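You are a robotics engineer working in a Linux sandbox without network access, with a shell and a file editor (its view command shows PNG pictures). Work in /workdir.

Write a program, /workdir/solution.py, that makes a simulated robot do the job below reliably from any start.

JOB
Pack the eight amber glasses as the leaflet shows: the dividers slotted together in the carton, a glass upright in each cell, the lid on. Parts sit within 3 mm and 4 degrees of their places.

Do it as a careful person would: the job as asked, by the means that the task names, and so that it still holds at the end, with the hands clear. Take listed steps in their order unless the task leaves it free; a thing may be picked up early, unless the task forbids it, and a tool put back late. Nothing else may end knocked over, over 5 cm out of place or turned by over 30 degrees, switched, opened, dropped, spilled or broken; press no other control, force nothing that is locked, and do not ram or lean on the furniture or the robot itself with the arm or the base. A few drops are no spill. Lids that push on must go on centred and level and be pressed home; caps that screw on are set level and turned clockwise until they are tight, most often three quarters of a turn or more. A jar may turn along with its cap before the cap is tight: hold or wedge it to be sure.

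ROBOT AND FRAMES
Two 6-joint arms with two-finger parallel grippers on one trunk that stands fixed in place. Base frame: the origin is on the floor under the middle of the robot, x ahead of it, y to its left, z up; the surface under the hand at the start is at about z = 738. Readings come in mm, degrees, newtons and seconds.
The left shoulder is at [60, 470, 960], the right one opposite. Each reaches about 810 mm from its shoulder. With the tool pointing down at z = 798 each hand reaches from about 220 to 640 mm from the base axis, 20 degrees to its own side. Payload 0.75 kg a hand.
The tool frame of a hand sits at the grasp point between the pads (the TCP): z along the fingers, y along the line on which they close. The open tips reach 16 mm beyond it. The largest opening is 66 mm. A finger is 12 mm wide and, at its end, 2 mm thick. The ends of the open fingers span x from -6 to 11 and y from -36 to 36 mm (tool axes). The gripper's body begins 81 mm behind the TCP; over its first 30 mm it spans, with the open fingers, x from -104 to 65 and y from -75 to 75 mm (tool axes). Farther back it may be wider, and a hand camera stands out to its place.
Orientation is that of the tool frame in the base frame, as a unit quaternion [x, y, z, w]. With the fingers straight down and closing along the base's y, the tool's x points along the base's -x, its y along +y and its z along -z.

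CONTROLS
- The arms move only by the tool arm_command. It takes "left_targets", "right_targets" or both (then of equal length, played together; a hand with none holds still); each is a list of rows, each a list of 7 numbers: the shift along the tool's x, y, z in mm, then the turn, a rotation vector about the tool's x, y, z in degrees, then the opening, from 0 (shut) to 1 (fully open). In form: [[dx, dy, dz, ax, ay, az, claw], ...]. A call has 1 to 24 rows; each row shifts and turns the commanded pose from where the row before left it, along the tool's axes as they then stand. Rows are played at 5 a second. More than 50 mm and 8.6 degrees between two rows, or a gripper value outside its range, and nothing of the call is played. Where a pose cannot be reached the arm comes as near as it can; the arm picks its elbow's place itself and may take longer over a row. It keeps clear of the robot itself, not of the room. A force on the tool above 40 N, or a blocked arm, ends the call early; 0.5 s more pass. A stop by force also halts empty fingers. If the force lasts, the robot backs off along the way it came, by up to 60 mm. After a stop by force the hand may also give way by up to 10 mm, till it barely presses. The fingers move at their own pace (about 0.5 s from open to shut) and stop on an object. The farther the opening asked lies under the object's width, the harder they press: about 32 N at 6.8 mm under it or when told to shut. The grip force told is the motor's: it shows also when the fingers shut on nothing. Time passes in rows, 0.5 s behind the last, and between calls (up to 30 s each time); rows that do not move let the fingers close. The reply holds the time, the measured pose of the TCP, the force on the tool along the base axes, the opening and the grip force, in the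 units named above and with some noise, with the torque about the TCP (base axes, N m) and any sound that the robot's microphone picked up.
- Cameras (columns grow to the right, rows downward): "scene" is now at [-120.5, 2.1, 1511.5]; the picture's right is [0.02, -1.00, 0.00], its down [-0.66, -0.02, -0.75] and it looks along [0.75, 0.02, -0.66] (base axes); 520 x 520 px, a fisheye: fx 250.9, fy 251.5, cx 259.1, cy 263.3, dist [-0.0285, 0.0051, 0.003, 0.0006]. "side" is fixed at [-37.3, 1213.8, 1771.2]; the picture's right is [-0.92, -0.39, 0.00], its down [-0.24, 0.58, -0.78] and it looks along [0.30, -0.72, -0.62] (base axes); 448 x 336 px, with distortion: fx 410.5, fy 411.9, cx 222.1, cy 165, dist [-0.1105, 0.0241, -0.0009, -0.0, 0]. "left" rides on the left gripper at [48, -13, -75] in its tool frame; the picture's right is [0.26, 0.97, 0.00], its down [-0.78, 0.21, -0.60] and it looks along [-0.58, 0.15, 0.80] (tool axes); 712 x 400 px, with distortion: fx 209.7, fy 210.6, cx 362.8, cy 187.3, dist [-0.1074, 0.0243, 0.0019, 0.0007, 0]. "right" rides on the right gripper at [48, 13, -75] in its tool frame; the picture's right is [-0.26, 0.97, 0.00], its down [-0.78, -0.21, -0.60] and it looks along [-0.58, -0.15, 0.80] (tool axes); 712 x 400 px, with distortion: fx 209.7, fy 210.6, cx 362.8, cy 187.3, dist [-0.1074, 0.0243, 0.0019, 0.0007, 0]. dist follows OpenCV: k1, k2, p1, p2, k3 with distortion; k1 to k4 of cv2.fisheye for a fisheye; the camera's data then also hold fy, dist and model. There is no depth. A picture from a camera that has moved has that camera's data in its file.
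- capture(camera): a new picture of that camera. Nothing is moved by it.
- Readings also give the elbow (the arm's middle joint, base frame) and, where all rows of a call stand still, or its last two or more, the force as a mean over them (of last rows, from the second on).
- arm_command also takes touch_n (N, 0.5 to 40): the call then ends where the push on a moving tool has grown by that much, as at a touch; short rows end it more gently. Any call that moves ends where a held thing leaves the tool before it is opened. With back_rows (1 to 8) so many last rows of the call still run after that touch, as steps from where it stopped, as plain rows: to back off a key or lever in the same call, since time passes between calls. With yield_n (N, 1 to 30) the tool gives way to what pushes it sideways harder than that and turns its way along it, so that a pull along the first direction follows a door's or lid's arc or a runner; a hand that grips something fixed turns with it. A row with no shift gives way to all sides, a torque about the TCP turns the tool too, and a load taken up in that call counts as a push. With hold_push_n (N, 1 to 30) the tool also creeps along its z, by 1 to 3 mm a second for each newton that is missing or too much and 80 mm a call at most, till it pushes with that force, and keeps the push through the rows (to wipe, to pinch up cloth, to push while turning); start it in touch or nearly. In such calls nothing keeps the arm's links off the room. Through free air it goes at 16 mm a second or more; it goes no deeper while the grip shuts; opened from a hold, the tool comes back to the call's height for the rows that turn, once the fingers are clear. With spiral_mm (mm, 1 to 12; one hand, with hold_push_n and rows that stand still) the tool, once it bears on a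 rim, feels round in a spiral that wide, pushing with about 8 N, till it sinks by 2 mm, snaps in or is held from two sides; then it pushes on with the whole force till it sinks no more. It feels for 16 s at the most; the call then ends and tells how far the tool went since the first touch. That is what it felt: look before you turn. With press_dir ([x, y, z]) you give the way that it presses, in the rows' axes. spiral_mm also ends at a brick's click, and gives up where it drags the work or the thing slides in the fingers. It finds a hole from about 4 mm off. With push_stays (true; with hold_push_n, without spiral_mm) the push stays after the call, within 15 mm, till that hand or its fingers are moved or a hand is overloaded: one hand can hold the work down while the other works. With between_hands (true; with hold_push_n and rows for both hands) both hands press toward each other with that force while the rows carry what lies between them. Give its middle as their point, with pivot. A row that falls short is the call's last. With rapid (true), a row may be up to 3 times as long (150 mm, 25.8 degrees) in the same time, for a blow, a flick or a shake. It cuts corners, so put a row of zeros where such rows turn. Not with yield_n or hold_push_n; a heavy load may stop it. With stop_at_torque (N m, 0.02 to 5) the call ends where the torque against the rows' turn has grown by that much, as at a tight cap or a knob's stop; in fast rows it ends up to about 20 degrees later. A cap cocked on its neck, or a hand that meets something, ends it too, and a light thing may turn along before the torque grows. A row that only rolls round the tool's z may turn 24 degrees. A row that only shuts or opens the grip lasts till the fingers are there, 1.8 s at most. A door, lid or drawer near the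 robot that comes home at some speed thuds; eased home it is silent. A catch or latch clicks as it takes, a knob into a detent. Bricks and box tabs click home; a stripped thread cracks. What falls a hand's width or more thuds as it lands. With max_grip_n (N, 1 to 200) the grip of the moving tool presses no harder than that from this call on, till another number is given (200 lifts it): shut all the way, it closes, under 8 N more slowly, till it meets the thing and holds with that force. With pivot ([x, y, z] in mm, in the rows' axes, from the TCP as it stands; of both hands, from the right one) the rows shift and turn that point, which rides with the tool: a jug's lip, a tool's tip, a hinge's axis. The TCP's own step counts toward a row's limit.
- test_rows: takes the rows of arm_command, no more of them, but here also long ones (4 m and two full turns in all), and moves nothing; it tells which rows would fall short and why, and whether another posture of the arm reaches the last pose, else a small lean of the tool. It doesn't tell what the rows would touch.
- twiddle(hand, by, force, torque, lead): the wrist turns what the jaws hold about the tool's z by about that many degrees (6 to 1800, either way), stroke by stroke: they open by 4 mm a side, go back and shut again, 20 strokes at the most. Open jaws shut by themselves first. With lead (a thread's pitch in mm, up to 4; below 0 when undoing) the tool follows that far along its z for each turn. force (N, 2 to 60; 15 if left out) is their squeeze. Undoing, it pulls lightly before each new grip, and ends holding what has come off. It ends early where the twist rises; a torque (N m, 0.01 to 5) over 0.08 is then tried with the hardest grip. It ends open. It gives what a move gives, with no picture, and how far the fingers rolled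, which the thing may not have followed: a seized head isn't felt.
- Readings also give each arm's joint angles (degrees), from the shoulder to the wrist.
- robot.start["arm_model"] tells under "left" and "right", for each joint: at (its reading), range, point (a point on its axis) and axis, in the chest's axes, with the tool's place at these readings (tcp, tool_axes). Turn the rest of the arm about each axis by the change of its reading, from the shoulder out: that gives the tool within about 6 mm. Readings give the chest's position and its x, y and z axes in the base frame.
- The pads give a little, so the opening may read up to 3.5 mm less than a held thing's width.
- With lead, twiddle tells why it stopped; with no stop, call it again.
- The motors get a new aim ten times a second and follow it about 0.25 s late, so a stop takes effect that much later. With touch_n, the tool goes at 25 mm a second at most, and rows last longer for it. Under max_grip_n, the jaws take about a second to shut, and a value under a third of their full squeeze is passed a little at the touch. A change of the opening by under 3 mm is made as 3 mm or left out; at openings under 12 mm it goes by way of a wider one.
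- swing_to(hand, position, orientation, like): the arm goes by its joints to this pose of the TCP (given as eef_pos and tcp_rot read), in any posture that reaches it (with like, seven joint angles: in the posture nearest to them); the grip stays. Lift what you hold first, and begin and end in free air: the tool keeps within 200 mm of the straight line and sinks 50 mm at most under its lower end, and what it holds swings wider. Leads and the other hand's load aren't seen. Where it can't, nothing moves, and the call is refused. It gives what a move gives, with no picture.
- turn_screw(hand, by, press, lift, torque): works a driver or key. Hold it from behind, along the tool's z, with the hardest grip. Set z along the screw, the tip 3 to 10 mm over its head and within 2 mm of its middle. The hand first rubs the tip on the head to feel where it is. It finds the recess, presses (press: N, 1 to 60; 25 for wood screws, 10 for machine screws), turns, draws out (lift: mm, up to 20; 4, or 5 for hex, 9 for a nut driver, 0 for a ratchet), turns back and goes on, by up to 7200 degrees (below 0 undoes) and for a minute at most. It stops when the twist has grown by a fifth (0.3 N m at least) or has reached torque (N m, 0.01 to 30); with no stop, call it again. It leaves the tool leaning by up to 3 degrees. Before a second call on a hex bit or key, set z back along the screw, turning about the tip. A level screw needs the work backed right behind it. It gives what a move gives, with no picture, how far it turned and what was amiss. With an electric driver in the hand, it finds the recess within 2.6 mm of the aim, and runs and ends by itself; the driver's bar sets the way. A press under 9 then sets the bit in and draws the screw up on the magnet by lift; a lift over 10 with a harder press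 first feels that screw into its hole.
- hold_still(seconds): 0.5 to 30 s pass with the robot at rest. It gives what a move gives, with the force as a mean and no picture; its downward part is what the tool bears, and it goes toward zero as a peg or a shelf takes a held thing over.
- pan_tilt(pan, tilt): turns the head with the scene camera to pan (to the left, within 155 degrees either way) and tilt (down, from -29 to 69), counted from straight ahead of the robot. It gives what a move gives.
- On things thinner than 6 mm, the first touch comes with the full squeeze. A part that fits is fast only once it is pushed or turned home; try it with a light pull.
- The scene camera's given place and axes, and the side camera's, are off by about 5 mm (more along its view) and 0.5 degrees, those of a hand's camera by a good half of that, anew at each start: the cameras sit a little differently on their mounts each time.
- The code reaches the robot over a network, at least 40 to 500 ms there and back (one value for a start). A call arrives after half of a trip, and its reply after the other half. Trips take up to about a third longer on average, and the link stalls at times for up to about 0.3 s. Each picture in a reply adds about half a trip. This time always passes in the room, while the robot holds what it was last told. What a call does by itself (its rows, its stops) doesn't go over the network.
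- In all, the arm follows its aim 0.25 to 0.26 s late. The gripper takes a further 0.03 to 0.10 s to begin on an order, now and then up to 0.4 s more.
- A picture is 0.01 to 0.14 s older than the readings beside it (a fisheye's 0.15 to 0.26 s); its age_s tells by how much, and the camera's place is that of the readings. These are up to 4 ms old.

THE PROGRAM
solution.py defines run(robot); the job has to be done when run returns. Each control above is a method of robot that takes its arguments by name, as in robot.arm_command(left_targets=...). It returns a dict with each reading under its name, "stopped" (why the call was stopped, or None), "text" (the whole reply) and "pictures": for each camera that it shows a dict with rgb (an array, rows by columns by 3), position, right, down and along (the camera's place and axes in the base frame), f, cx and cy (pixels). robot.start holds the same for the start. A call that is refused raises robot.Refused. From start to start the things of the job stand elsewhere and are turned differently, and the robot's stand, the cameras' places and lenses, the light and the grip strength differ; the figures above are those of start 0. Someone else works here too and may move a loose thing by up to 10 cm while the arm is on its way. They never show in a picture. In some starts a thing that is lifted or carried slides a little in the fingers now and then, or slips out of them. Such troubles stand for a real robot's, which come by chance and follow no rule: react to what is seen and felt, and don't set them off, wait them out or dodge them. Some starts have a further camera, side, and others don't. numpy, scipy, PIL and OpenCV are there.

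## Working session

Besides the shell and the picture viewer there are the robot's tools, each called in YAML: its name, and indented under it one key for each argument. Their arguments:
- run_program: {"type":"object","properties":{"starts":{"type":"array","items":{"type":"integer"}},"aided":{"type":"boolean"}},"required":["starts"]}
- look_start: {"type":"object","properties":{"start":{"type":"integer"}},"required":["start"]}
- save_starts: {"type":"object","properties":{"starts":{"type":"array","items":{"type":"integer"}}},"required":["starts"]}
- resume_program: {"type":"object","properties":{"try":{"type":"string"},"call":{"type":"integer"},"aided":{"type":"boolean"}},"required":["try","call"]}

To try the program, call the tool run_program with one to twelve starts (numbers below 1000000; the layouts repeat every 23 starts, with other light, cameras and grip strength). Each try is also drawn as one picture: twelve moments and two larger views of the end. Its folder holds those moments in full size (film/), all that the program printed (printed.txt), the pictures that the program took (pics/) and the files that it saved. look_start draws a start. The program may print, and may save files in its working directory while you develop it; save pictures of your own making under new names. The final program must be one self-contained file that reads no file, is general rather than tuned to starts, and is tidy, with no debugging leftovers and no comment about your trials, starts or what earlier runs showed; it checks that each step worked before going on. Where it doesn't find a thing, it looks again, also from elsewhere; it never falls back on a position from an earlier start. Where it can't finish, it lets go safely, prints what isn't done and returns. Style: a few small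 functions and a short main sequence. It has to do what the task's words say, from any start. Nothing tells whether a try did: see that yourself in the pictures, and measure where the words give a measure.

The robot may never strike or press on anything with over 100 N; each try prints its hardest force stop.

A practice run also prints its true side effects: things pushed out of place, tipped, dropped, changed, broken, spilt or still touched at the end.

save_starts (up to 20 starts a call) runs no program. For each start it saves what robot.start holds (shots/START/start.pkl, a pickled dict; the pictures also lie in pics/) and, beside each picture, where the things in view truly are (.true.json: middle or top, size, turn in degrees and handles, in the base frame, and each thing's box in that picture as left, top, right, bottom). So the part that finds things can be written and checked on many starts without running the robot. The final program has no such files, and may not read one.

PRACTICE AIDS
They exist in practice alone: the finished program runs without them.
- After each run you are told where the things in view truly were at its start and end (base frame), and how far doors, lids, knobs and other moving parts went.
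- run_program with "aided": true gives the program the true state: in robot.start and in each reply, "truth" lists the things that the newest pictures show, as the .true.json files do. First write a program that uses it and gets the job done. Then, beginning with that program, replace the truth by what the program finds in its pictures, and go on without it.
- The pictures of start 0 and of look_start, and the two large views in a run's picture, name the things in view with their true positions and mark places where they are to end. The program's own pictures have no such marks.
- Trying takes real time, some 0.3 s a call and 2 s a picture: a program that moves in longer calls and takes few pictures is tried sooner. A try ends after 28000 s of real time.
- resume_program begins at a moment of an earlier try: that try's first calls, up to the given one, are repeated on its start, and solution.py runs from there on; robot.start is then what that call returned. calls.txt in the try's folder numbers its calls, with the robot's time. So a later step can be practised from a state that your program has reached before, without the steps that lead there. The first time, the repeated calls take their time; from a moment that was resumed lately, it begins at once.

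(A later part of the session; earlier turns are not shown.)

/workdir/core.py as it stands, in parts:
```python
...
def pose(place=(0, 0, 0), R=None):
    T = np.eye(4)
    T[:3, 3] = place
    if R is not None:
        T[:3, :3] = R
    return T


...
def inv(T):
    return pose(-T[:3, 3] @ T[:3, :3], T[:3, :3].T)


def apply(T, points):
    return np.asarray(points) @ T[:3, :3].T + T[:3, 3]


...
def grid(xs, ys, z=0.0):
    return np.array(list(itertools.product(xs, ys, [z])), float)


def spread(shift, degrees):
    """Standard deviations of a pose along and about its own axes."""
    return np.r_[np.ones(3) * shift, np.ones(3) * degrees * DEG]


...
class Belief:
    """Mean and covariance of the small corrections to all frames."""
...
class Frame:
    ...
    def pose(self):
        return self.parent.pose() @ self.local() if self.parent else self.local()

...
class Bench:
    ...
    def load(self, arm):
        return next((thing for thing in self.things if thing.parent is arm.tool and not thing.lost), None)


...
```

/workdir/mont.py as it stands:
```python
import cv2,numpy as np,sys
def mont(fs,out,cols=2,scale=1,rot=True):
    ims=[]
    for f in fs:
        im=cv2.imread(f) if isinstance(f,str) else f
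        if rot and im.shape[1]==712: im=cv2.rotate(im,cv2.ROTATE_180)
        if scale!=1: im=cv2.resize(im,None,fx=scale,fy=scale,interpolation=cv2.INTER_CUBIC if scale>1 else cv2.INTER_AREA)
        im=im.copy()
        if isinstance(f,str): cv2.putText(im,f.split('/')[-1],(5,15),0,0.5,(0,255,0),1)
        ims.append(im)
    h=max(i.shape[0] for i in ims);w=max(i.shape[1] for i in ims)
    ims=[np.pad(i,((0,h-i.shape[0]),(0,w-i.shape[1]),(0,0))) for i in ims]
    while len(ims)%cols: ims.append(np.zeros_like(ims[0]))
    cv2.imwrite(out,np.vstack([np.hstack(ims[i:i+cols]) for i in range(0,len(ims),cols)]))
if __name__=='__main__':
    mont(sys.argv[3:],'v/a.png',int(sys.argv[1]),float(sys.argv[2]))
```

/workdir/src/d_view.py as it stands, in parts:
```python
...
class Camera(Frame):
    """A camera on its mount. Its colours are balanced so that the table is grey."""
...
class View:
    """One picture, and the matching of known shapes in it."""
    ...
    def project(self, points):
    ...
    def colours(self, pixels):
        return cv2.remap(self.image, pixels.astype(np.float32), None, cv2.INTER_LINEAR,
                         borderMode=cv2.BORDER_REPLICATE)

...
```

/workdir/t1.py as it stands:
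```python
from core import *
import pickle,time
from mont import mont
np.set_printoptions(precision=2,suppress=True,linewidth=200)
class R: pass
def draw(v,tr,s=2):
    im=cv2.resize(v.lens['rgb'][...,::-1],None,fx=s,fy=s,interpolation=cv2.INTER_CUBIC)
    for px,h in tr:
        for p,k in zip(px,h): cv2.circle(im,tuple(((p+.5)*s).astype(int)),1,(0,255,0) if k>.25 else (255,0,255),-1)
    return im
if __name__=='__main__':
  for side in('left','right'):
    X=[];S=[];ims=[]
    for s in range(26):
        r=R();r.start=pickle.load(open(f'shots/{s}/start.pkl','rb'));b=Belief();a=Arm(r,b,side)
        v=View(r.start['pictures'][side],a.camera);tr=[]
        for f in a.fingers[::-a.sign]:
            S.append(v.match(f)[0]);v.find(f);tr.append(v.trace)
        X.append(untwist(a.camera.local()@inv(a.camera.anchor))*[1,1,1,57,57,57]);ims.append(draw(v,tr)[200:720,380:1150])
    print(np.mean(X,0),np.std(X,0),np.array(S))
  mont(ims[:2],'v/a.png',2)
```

```bash
cd /workdir && awk -F'[][|]' '$3>=17 && $3<=27' runs/015_start101/log.txt | cut -c1-170; awk -F'[][|]' '$3>=67 && $3<=70' runs/015_start101/log.txt | cut -c1-170;  awk -F'[][|]' '$3>=87 && $3<=100' runs/015_start101/log.txt | cut -c1-170
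```

```text
[54|17]  see 16 carton .60 [-1.5 1.6 -2.3 .2 -.3 .1] long .50 [-.5 -.1 -.6 0 .1 -.6]
[54|17]  see 17 carton .50 [-.1 -.5 .5 -.1 0 .1] l0 long .69 [.2 -.3 -.1 -.1 0 .2]
[54|17] offset [.2 0 143.1 .1 .1 -.3]
[59|19]  see 18 carton .58 [.1 .1 0 0 0 .1] long .51 [-.1 .1 -.1 0 .7 0]
[59|19]  see 19 carton .56 [.1 .8 -.2 -.2 0 0] l0 b85 long .67 [-.1 -.1 -.2 0 -.1 0]
[59|19] offset [-.5 -1.5 61.1 .1 .7 -.4]
[62|21]  see 20 carton .57 [.1 0 0 0 0 0] long .53 [-.4 .1 -.1 0 .1 0]
[62|21]  see 21 carton .58 [0 0 .1 -.1 .1 0] l0 b86 long .65 [.3 0 0 0 0 0]
[62|21] offset [-.1 .3 61.9 .2 -.1 -.3]
[65|23]  see 22 carton .52 [.1 .2 -.1 .1 0 0] long .49 [.2 .2 -1.2 .1 -.2 0]
[65|23]  see 23 carton .58 [0 0 .2 -.1 0 0] l0 b83 long .75 [.2 -.2 0 .1 0 0] s76
[65|23] offset [-.5 -2.1 45.6 0 -.4 .4]
[68|25]  see 24 carton .53 [1 -1 0 0 0 .1] long .48 [.8 -.6 1.5 0 -.2 -.1]
[68|25] shifted carton .38 .55 [-10.8 -.6 2.5 -.8 -.3 -.2]
[68|25]  see 25 carton .55 [-7.9 -.4 2.1 -.1 0 -.1] l0 b0 long .56 [-.5 .2 -.2 -.1 -.2 -.1] s0 s0 s0
[68|25] offset [6.4 .2 3.6 -.1 -.4 -.1]
[70|25] down [-.8 -1 -1.5 -.2 -.2 .4]
[76|27]  see 26 c57 long .51 [1.5 2.2 .1 1 -.1 -.1]
[76|27]  see 27 c44 l0 long .74 [-2.6 -1.6 -.4 .4 0 .2]
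[76|27] END [-1.5 -.7 -.5 1.3 0 .5] TRUE [-1 -1 -.5] 0
[179|67] == CARRY glass left cost 3.3 slant 44 [734.3 294.3] [349.2 -198.2]
[182|68] shifted glass .0 .94 [-13.9 5.7 -.6 0 .1 0]
[182|68]  see 68 g0 glass .94 [-13.9 5.7 -.5 0 .1 0] g0
[184|69]  see 69 g0 g2 glass .02 [0 0 0 0 0 0.] g0
[184|69] TROUBLE a part is not where it should be
[188|70] locate glass [1.48, 1.87, 1.16, .94] [798.3 272.8 744.2 0 0 0]
[188|70] == CARRY glass right cost 3.3 slant 44 [560.8 26.3] [348.9 -198.2]
[257|88]  see 87 carton .67 [1.2 -.3 1.2 -.1 -.1 .2] l92 l75 glass .69 [1.6 .5 3.3 -2.4 -.6 0]
[257|88]  see 88 carton .32 [-.2 .9 -.1 .1 0 0] l52 s77 s0 s79 glass .76 [-.4 -.5 -.6 1.7 -.9 0]
[257|88] offset [.8 .1 122.3 -.3 -1.6 -.3]
[265|90]  see 89 carton .66 [0 -.1 0 0 0 0] l92 l68 glass .74 [-.2 .1 .4 .6 1.1 0]
[265|90]  see 90 carton .33 [0 .6 -.2 .1 0 0] l73 l78 s86 s82 s95 g0 glass .69 [.1 0 -.3 .1 -.2 0] g57
[265|90] offset [-.2 -.1 63.2 .6 .8 -.1]
[268|92]  see 91 carton .63 [-.1 -.2 0 0 0 .1] l91 l66 glass .93 [-.1 0 -.2 -.1 -.3 0]
[268|92]  see 92 carton .40 [.4 .2 0 -.2 0 -.4] l46 l53 s83 s84 s59 g0 glass .62 [-.2 .1 .1 -.3 0 0] g70
[268|92] offset [3 -.4 9.8 -.6 -.5 .2]
[276|94]  see 93 carton .64 [0 -.1 0 0 0 0] l90 l71 glass .73 [-.3 .2 .2 .1 .3 0]
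[276|94]  see 94 carton .35 [.2 .2 -.1 .1 0 0] l76 l79 s89 s82 s92 g0 glass .60 [.1 -.1 0 .3 -.2 0] g57
[276|94] offset [-.9 1.1 64.3 .8 .3 -.4]
[283|96]  see 95 carton .64 [0 0 0 0 0 0.] l91 l69 glass .88 [-.1 .1 .2 .4 .8 0]
[283|96]  see 96 carton .34 [-.3 .1 .2 0 0 0] l81 l73 s90 s81 s91 g0 glass .76 [.1 -.2 -.3 -.2 -.2 0] g75
[283|96] offset [.4 .3 64.7 .3 .6 .1]
[286|98]  see 97 carton .63 [0 -.1 0 0 0 .1] l91 l76 glass .86 [-.1 0 -.1 -.1 -.3 0]
[286|98] shifted carton .38 .55 [1.7 .9 3.1 .5 -.4 .2]
[286|98]  see 98 carton .55 [-1.9 -.4 1.6 0 -.1 -.5] l55 l41 s67 s59 s61 g0 glass .73 [-.2 .1 0 -.3 -.3 0] g93
[286|98] offset [.9 1.9 5.9 -.7 -.3 .1]
[290|98] down [-.4 -.4 -.7 0 -.2 .2]
[295|100]  see 99 c64 l91 l79 glass .80 [-.7 .5 0 0 0 0]
[295|100]  see 100 c34 l79 l76 s83 s80 s96 g0 glass .72 [.2 -.2 0 0 0 0] g82
[295|100] END [-.5 -.3 .1 0 0 .2] TRUE [-1 0 -.6] 0
```

```bash
cd /workdir && python3 -c "
from mont import *
d='runs/015_start101/dbg/%03d.jpg'
mont([cv2.imread(d%i)[50:800,200:1200] for i in (25,88,97,98)],'v/a.png',2,1)"
```

```text
(no output)
```

View /workdir/v/a.png

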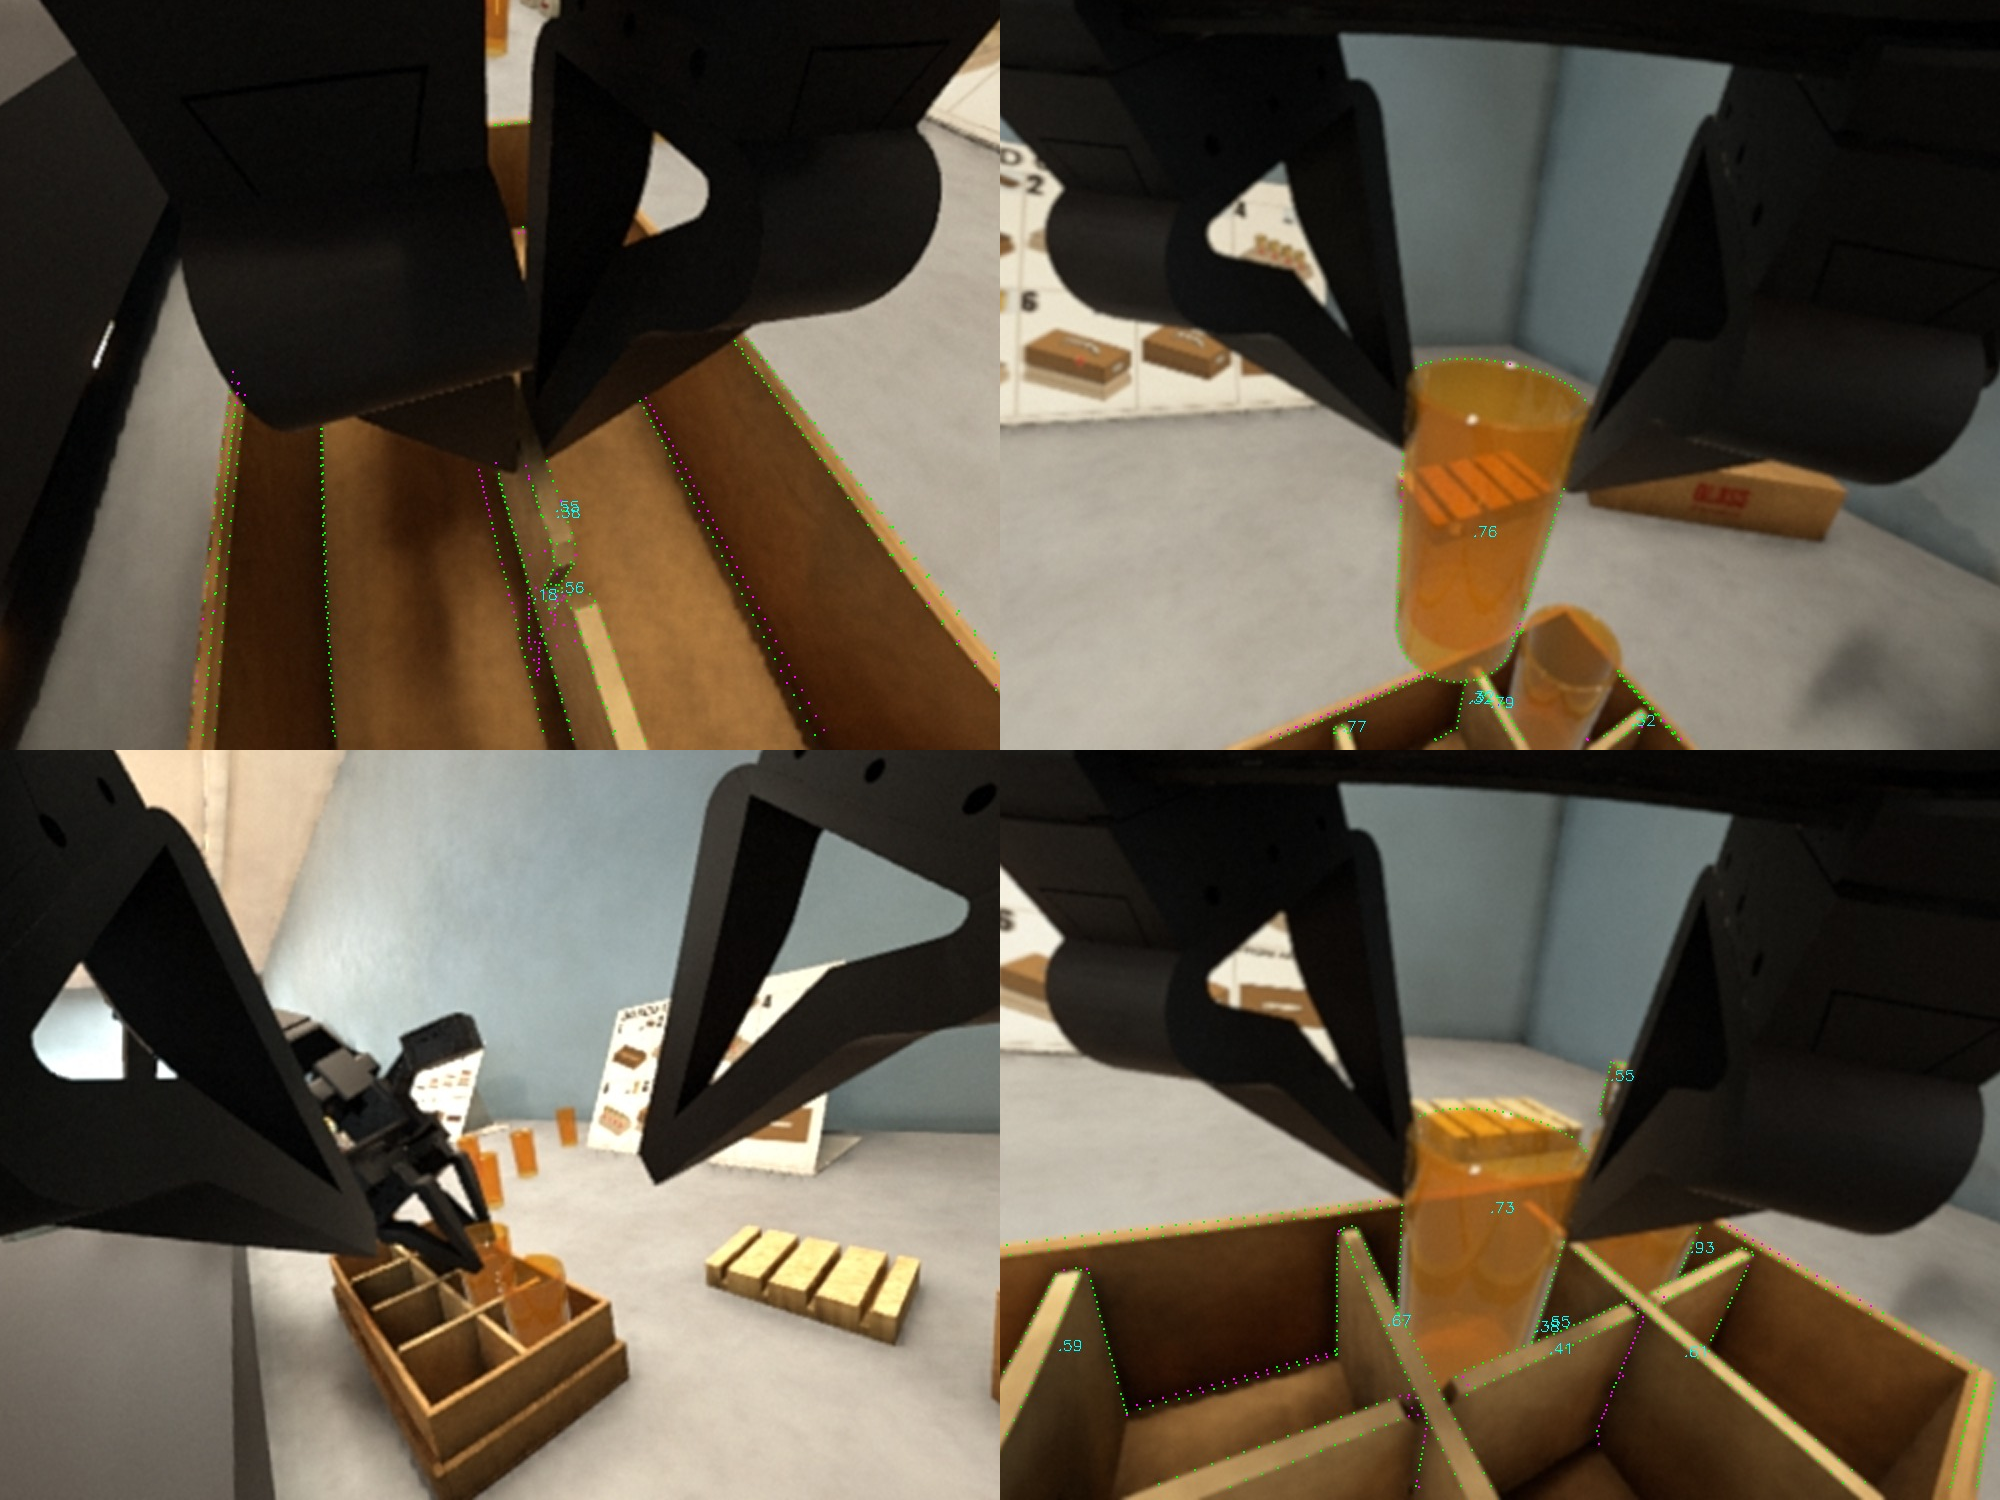

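```bash
cd /workdir && df -h . | tail -1; du -sh runs/015_start101/*; for s in 101 102 103 104; do grep -E " grip " runs/015_start$s/log.txt | awk '{printf "%s ", $3}'; echo; done; awk -F'[][|]' '$3>=152 && $3<=163' runs/015_start104/log.txt | cut -c1-170;  awk -F'[][|]' '$3>=76 && $3<=78' runs/015_start104/log.txt | cut -c1-170; awk -F'[][|]' '$3>=81 && $3<=86' runs/015_start101/log.txt | cut -c1-170
```

```text
/dev/vda        252G  2.9G   79G   4% /
48M	runs/015_start101/calls.pkl
12K	runs/015_start101/calls.txt
18M	runs/015_start101/dbg
1.8M	runs/015_start101/film
876K	runs/015_start101/film.png
28K	runs/015_start101/log.txt
45M	runs/015_start101/pics
4.0K	runs/015_start101/printed.txt
4.0K	runs/015_start101/solution.py
3.2 2.9 2.9 2.9 2.9 40.3 41.0 41.0 41.0 41.8 40.3 
3.2 2.9 2.9 2.9 2.9 40.3 41.5 40.6 41.5 41.8 40.9 41.5 40.9 41.5 15.1 
3.0 2.9 2.9 2.9 2.9 2.9 2.9 40.2 39.7 41.8 41.8 40.2 39.5 41.8 39.7 41.9 41.8 41.6 15.0 
39.6 3.2 2.9 2.9 2.9 2.9 40.0 39.2 41.8 41.8 40.3 40.3 40.0 36.7 41.8 40.7 
[449|152] == CARRY glass left cost 1.8 slant 20 [334.2 163.1] [345.5 -73.1]
[452|153]  see 153 c65 l61 glass .75 [-.5 .5 0 0 0 0]
[454|154]  see 154 c73 l67 glass .42 [.2 -.1 -.4 -.1 .1 0] g62
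[462|154] at [.1 -.8 -1.3 0 0 -.3]
[463|154] grip 40.0
[465|154] TEXT ['heard: thud', 'stopped in row 7 (left hand): the held thing left the tool; the commanded pose is now the measured one'] stopped in row 7 (left hand): the
[465|154] TROUBLE the left arm was stopped: stopped in row 7 (left hand): the held thing left the tool; the commanded pose is now the measured one
[470|155] locate glass [1.49, 1.74, 1.54, 1.1] [393.2 253.7 757.1 88.6 51.2 -92.2]
[470|155] == CARRY glass left cost 3.4 slant 44 [383.5 249.2] [345.6 -73.4]
[473|156]  see 156 c80 l0 glass .51 [.1 -.1 .7 -.4 0 0]
[475|157]  see 157 c98 l0 s0 glass .36 [-1.8 .7 -.6 1.8 .1 -.1] g72
[478|157] at [-.2 0 .5 .2 .2 -.1]
[479|157] grip 36.7
[485|159]  see 158 carton .79 [-.3 -.2 -.3 0 0 0] l0 b69 l75 glass .50 [0 .2 .1 -1.7 2.2 0]
[485|159] shifted glass .36 .54 [-9.2 -6.2 4.1 -7.2 13.1 0]
[485|159]  see 159 carton .55 [-.1 -.1 -.4 0 0 -.1] l70 s0 s77 s80 glass .54 [-8.4 -5.8 3.5 -6.5 11.9 0] g70 g61 g0
[485|159] offset [-13.7 -6.5 116.2 -7.8 15 0]
[493|161]  see 160 carton .79 [0 0 0 0 0 0.] l0 b70 l75 glass .56 [4.6 2.2 -1.8 1.9 -4.1 -.1]
[493|161]  see 161 carton .61 [0 .4 -.3 .1 0 .1] l97 s88 s55 s92 glass .46 [-.1 .3 -.3 0 .3 0] g58 g73 g64 g0 g82
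[493|161] offset [4.8 .3 62.2 1.8 -4 -.3]
[497|163] shifted glass .49 .69 [7.8 .1 .2 -1.1 -13.7 0]
[497|163]  see 162 carton .79 [0 0 0 0 0 0.] l0 b69 l74 glass .69 [6.7 1.2 -.2 .4 -12.2 -.6]
[497|163] shifted glass .39 .56 [-8.9 -2.3 4.9 -2.2 16.9 0]
[497|163]  see 163 carton .61 [0 0 -.1 0 0 0] l97 s92 s78 s86 glass .56 [-8.6 -2.1 4.6 -1.8 16.3 .9] g37 g72 g66 g0 g75
[497|163] offset [-2.4 -.6 67 -1.3 4.2 -.1]
[199|76] == CARRY glass left cost 3.9 slant 50 [729.3 171] [467.2 -134.4]
[202|77]  see 77 c0 g0 glass .03 [0 0 0 0 0 0.] g0
[202|77] TROUBLE a part is not where it should be
[206|78] locate glass [1.81, 1.49, 1.69, 1.28] [725.7 169.6 738.9 0 0 0]
[206|78] == CARRY glass left cost 3.3 slant 44 [503.1 120] [467.1 -134.4]
[227|81] == CARRY glass left cost 2.5 slant 36 [650.4 105.4] [349.3 -137.2]
[230|82]  see 82 c0 l0 g0 g0 glass .87 [-4.1 4.5 -2.4 .1 .3 -.2]
[232|83]  see 83 c0 l0 g0 g80 glass .65 [.2 0 -.4 0 0 0] g0
[233|83] at [1.5 0 1.2 0 .4 .1]
[234|83] grip 41.0
[236|83] TEXT ['stopped in row 5 (left hand): the held thing left the tool; the commanded pose is now the measured one'] stopped in row 5 (left hand): the held thing left
[236|83] TROUBLE the left arm was stopped: stopped in row 5 (left hand): the held thing left the tool; the commanded pose is now the measured one
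[241|84] locate glass [2.01, 1.38, 1.68, 1.59] [649.2 108.4 744.8 0 0 0]
[241|84] == CARRY glass left cost 2.5 slant 36 [647 108.2] [347.7 -136.7]
[243|85]  see 85 c0 l0 g0 g0 glass .74 [-1.2 .3 -.2 0 0 0] g0
[245|86]  see 86 c0 l0 g0 g55 glass .65 [.3 -.2 -.1 0 0 0] g0
[251|86] at [.9 -.7 1.4 .1 -.2 -.2]
[252|86] grip 41.0
```

```bash
cd /workdir && python3 -c "
from mont import *
d='runs/015_start104/dbg/%03d.jpg'
mont([cv2.imread(d%i)[100:800,300:1100] for i in (154,156,157,159,77)]+[cv2.resize(cv2.imread(d%155)[300:650,250:650],None,fx=2,fy=2)],'v/a.png',3,0.8)"
```

```text
(no output)
```

View /workdir/v/a.png

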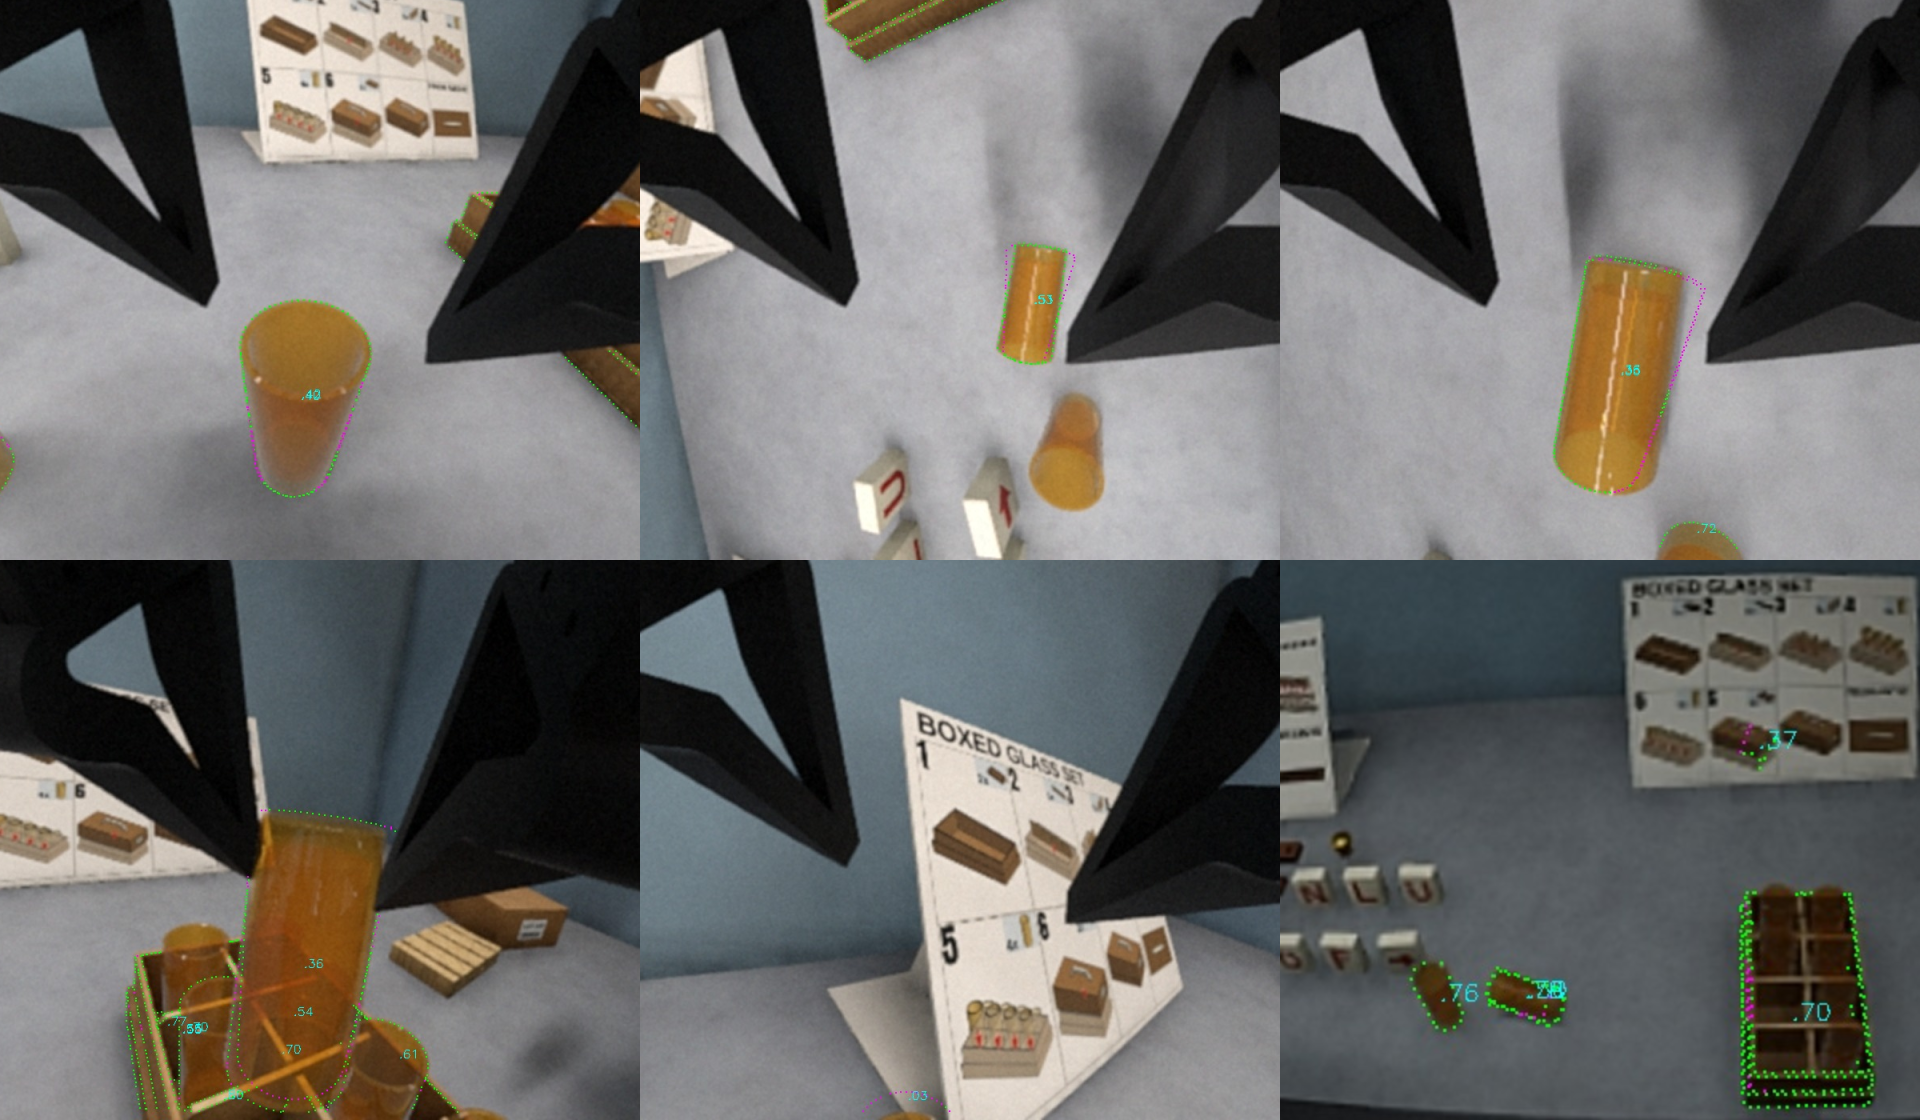

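```bash
cd /workdir && python3 - <<'EOF'
import pickle,numpy as np,glob
np.set_printoptions(precision=0,suppress=True,linewidth=200)
for p in sorted(glob.glob('/workdir/runs/01[45]*')):
    st,calls=pickle.load(open(p+'/calls.pkl','rb'))
    for s in ('left','right'):
        Q=np.array([c[2][s+'_joint angles']+c[2][s+'_elbow'] for c in calls[:380 if '101' in p else None] if c[0]=='arm_command'])
        print(p[-8:],s,Q.min(0),Q.max(0))
print(st['arm_model']['right']['range'],st['arm_model']['right']['point'][:2])
EOF
ls runs/015_start101/pics | head -12; ls runs/015_start101/film; python3 -c "
from mont import *
import glob
f=sorted(glob.glob('runs/015_start101/film/*'))
mont([f[9],f[10]]+glob.glob('shots/9/pics/000_side.png')+glob.glob('shots/0/pics/000_side.png'),'v/a.png',2,1.3)"
```

```text
4_start0 left [ -45.  -29.    0.   33.  -62.   28. -111.  -34.  201. 1059.] [  87.   60.    0.  132.   59.   93.   94.  343.  521. 1263.]
4_start0 right [  -9.  -36.    0.   47.  -68.   30. -116.  -70. -505. 1101.] [  99.   51.    0.  159.   62.   92.  102.  276. -235. 1266.]
start101 left [  -9.  -27.    0.   34.  -64.   27. -108.  -25.  206. 1069.] [  88.   58.    0.  125.   54.   94.   87.  317.  481. 1259.]
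start101 right [  -9.  -30.    0.   48.  -43.   23. -100.  -41. -487. 1085.] [  65.   54.    0.  154.   64.   94.  134.  286. -271. 1266.]
start102 left [  -8.  -28.    0.   29.  -65.   28. -109.  -28.  194. 1058.] [  89.   60.    0.  131.   58.   97.   89.  299.  477. 1264.]
start102 right [  -9.  -53.    0.   35.  -64.   25. -107.  -79. -627. 1072.] [  94.   57.    0.  164.   61.   93.  112.  318. -239. 1266.]
start103 left [  -9.  -28.    0.   28.  -58.   32. -104.  -27.  204. 1061.] [  87.   59.    0.  137.   61.   94.   90.  286.  471. 1266.]
start103 right [ -14.  -40.    0.   39.  -61.   19. -100.  -46. -576. 1080.] [  86.   56.    0.  157.   59.   93.  103.  293. -229. 1266.]
start104 left [  -9.  -29.    0.   17. -119.   23. -111.  -33.  205. 1043.] [  87.   63.    0.  134.   62.  105.  137.  327.  461. 1265.]
start104 right [  -9.  -37.    0.   66.   -9.   33. -107.  -72. -489. 1148.] [  65.   41.    0.  159.   62.   96.   56.  256. -253. 1266.]
[[-175.0, 175.0], [-104.0, 70.0], [0.0, 0.0], [2.0, 178.0], [-175.0, 175.0], [-105.0, 126.0], [-175.0, 175.0]] [[60.0, -470.0, -48.1], [60.0, -470.0, 0.0]]
000_left.json
000_left.png
000_right.json
000_right.png
000_scene.json
000_scene.png
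000_side.json
000_side.png
007_scene.json
007_scene.png
010_right.json
010_right.png
00_0s.png
01_47s.png
02_81s.png
03_133s.png
04_189s.png
05_254s.png
06_331s.png
07_420s.png
08_525s.png
09_625s.png
10_701s.png
11_778s.png
```

View /workdir/v/a.png

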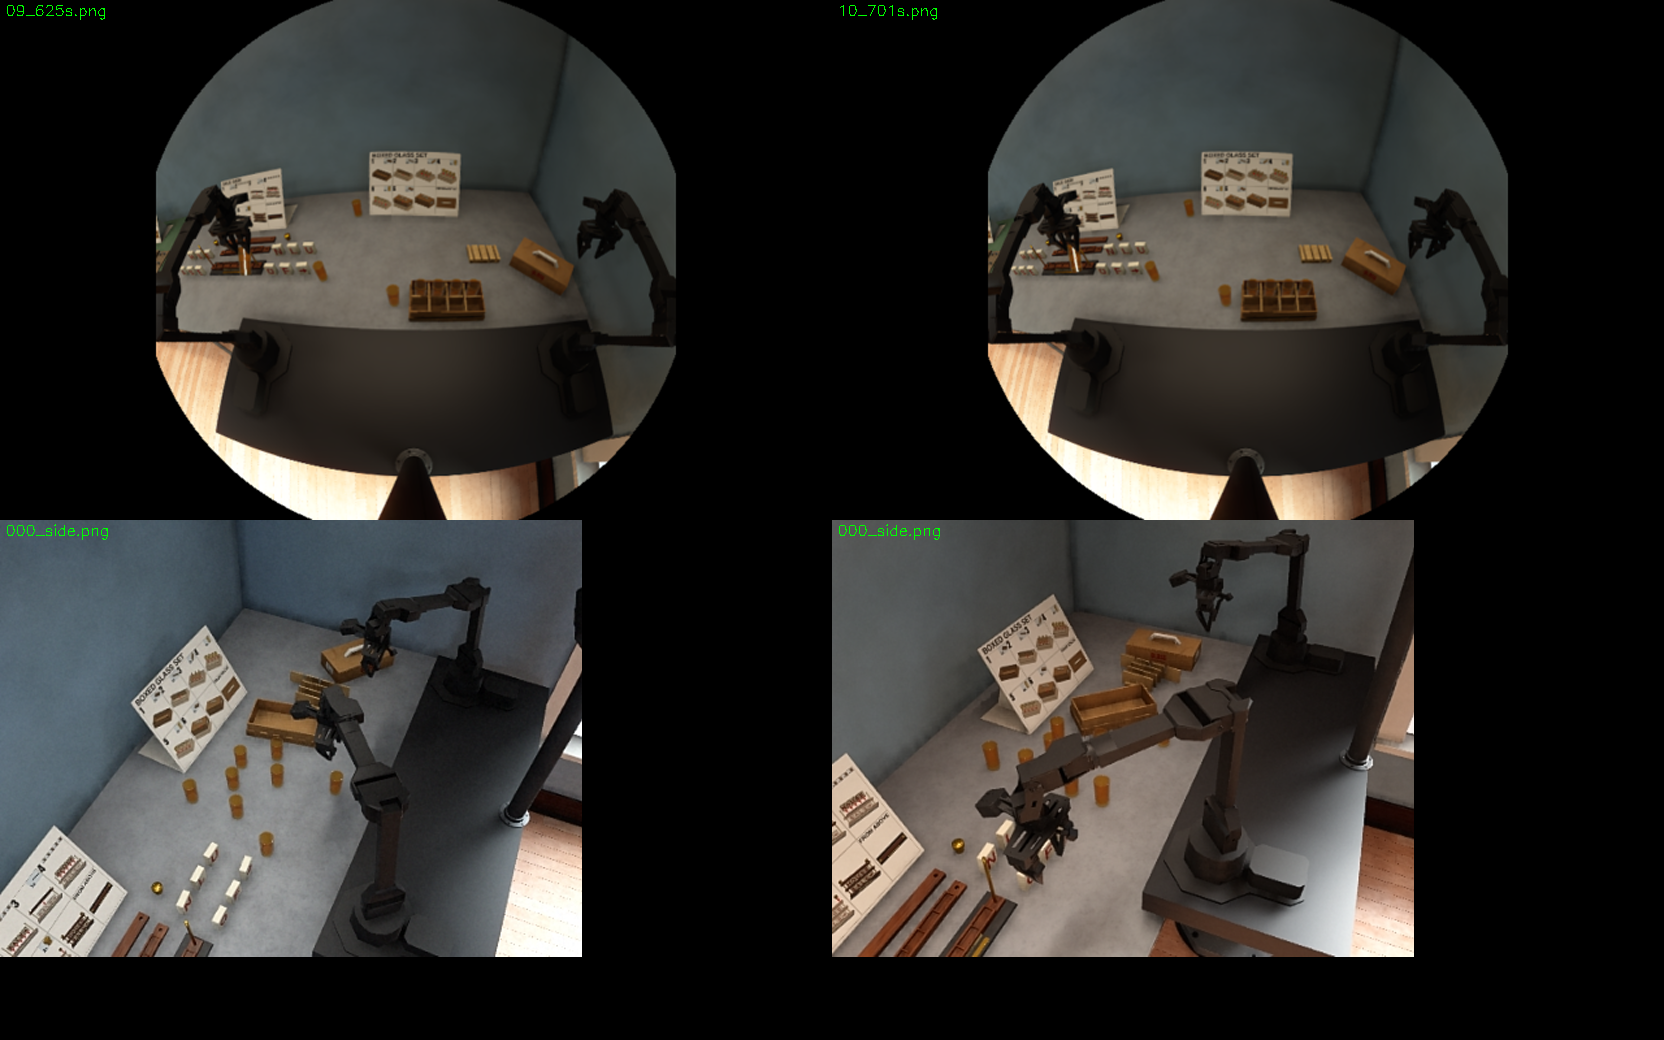

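```bash
cd /workdir && export OPENBLAS_NUM_THREADS=1 && head -12 t4.py && cat > t12.py <<'EOF'
from t4 import *
from mont import mont
ims=[]
for s in range(0,23,2):
    st=pickle.load(open(f'shots/{s}/start.pkl','rb'));pic=st['pictures']['scene']
    b=Belief();head=Camera(b,None,pic,spread([5,5,8],.5));v=View(pic,head)
    xs=np.arange(1100,100,-4);ys=np.arange(800,-1000,-4)
    px=v.project(apply(inv(head.pose()),grid(xs,ys,740))).reshape(len(xs),len(ys),2)
    im=np.clip(v.colours(px)*1.6,0,255).astype(np.uint8)[...,::-1].copy()
    for y in (-700,-800): im[::4,(800-y)//4]=(0,0,255)
    for x in (200,800,1000): im[(1100-x)//4,::4]=(0,0,255)
    ims.append(im)
mont(ims,'v/a.png',3,1.3)
EOF
python3 t12.py
```

```text
from core import *
import pickle,time,sys
from t1 import draw,R
from mont import mont
SHP={'glassware carton':(CARTON,0),'carton lid':(LID,0),'long divider':(LONG,8),'short divider':(SHORT,8),'amber glass':(GLASS,0)}
def world(b,truth,sig=5):
    c=[t for t in truth if t['name']=='glassware carton'][0]
    table=Frame(b,None,pose([0,0,c['centre'][2]-30]),spread([0,0,sig],0));th=[]
    for t in truth:
        if t['name'] in SHP:
            s,z=SHP[t['name']]
            th.append(Frame(b,table,flat(*t['centre'][:2],(t.get('yaw') or 0)*DEG,z),spread([sig,sig,.2],np.array([1.5*(z>0),0,2*(s is not GLASS)])),s));th[-1].name=t['name']
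```

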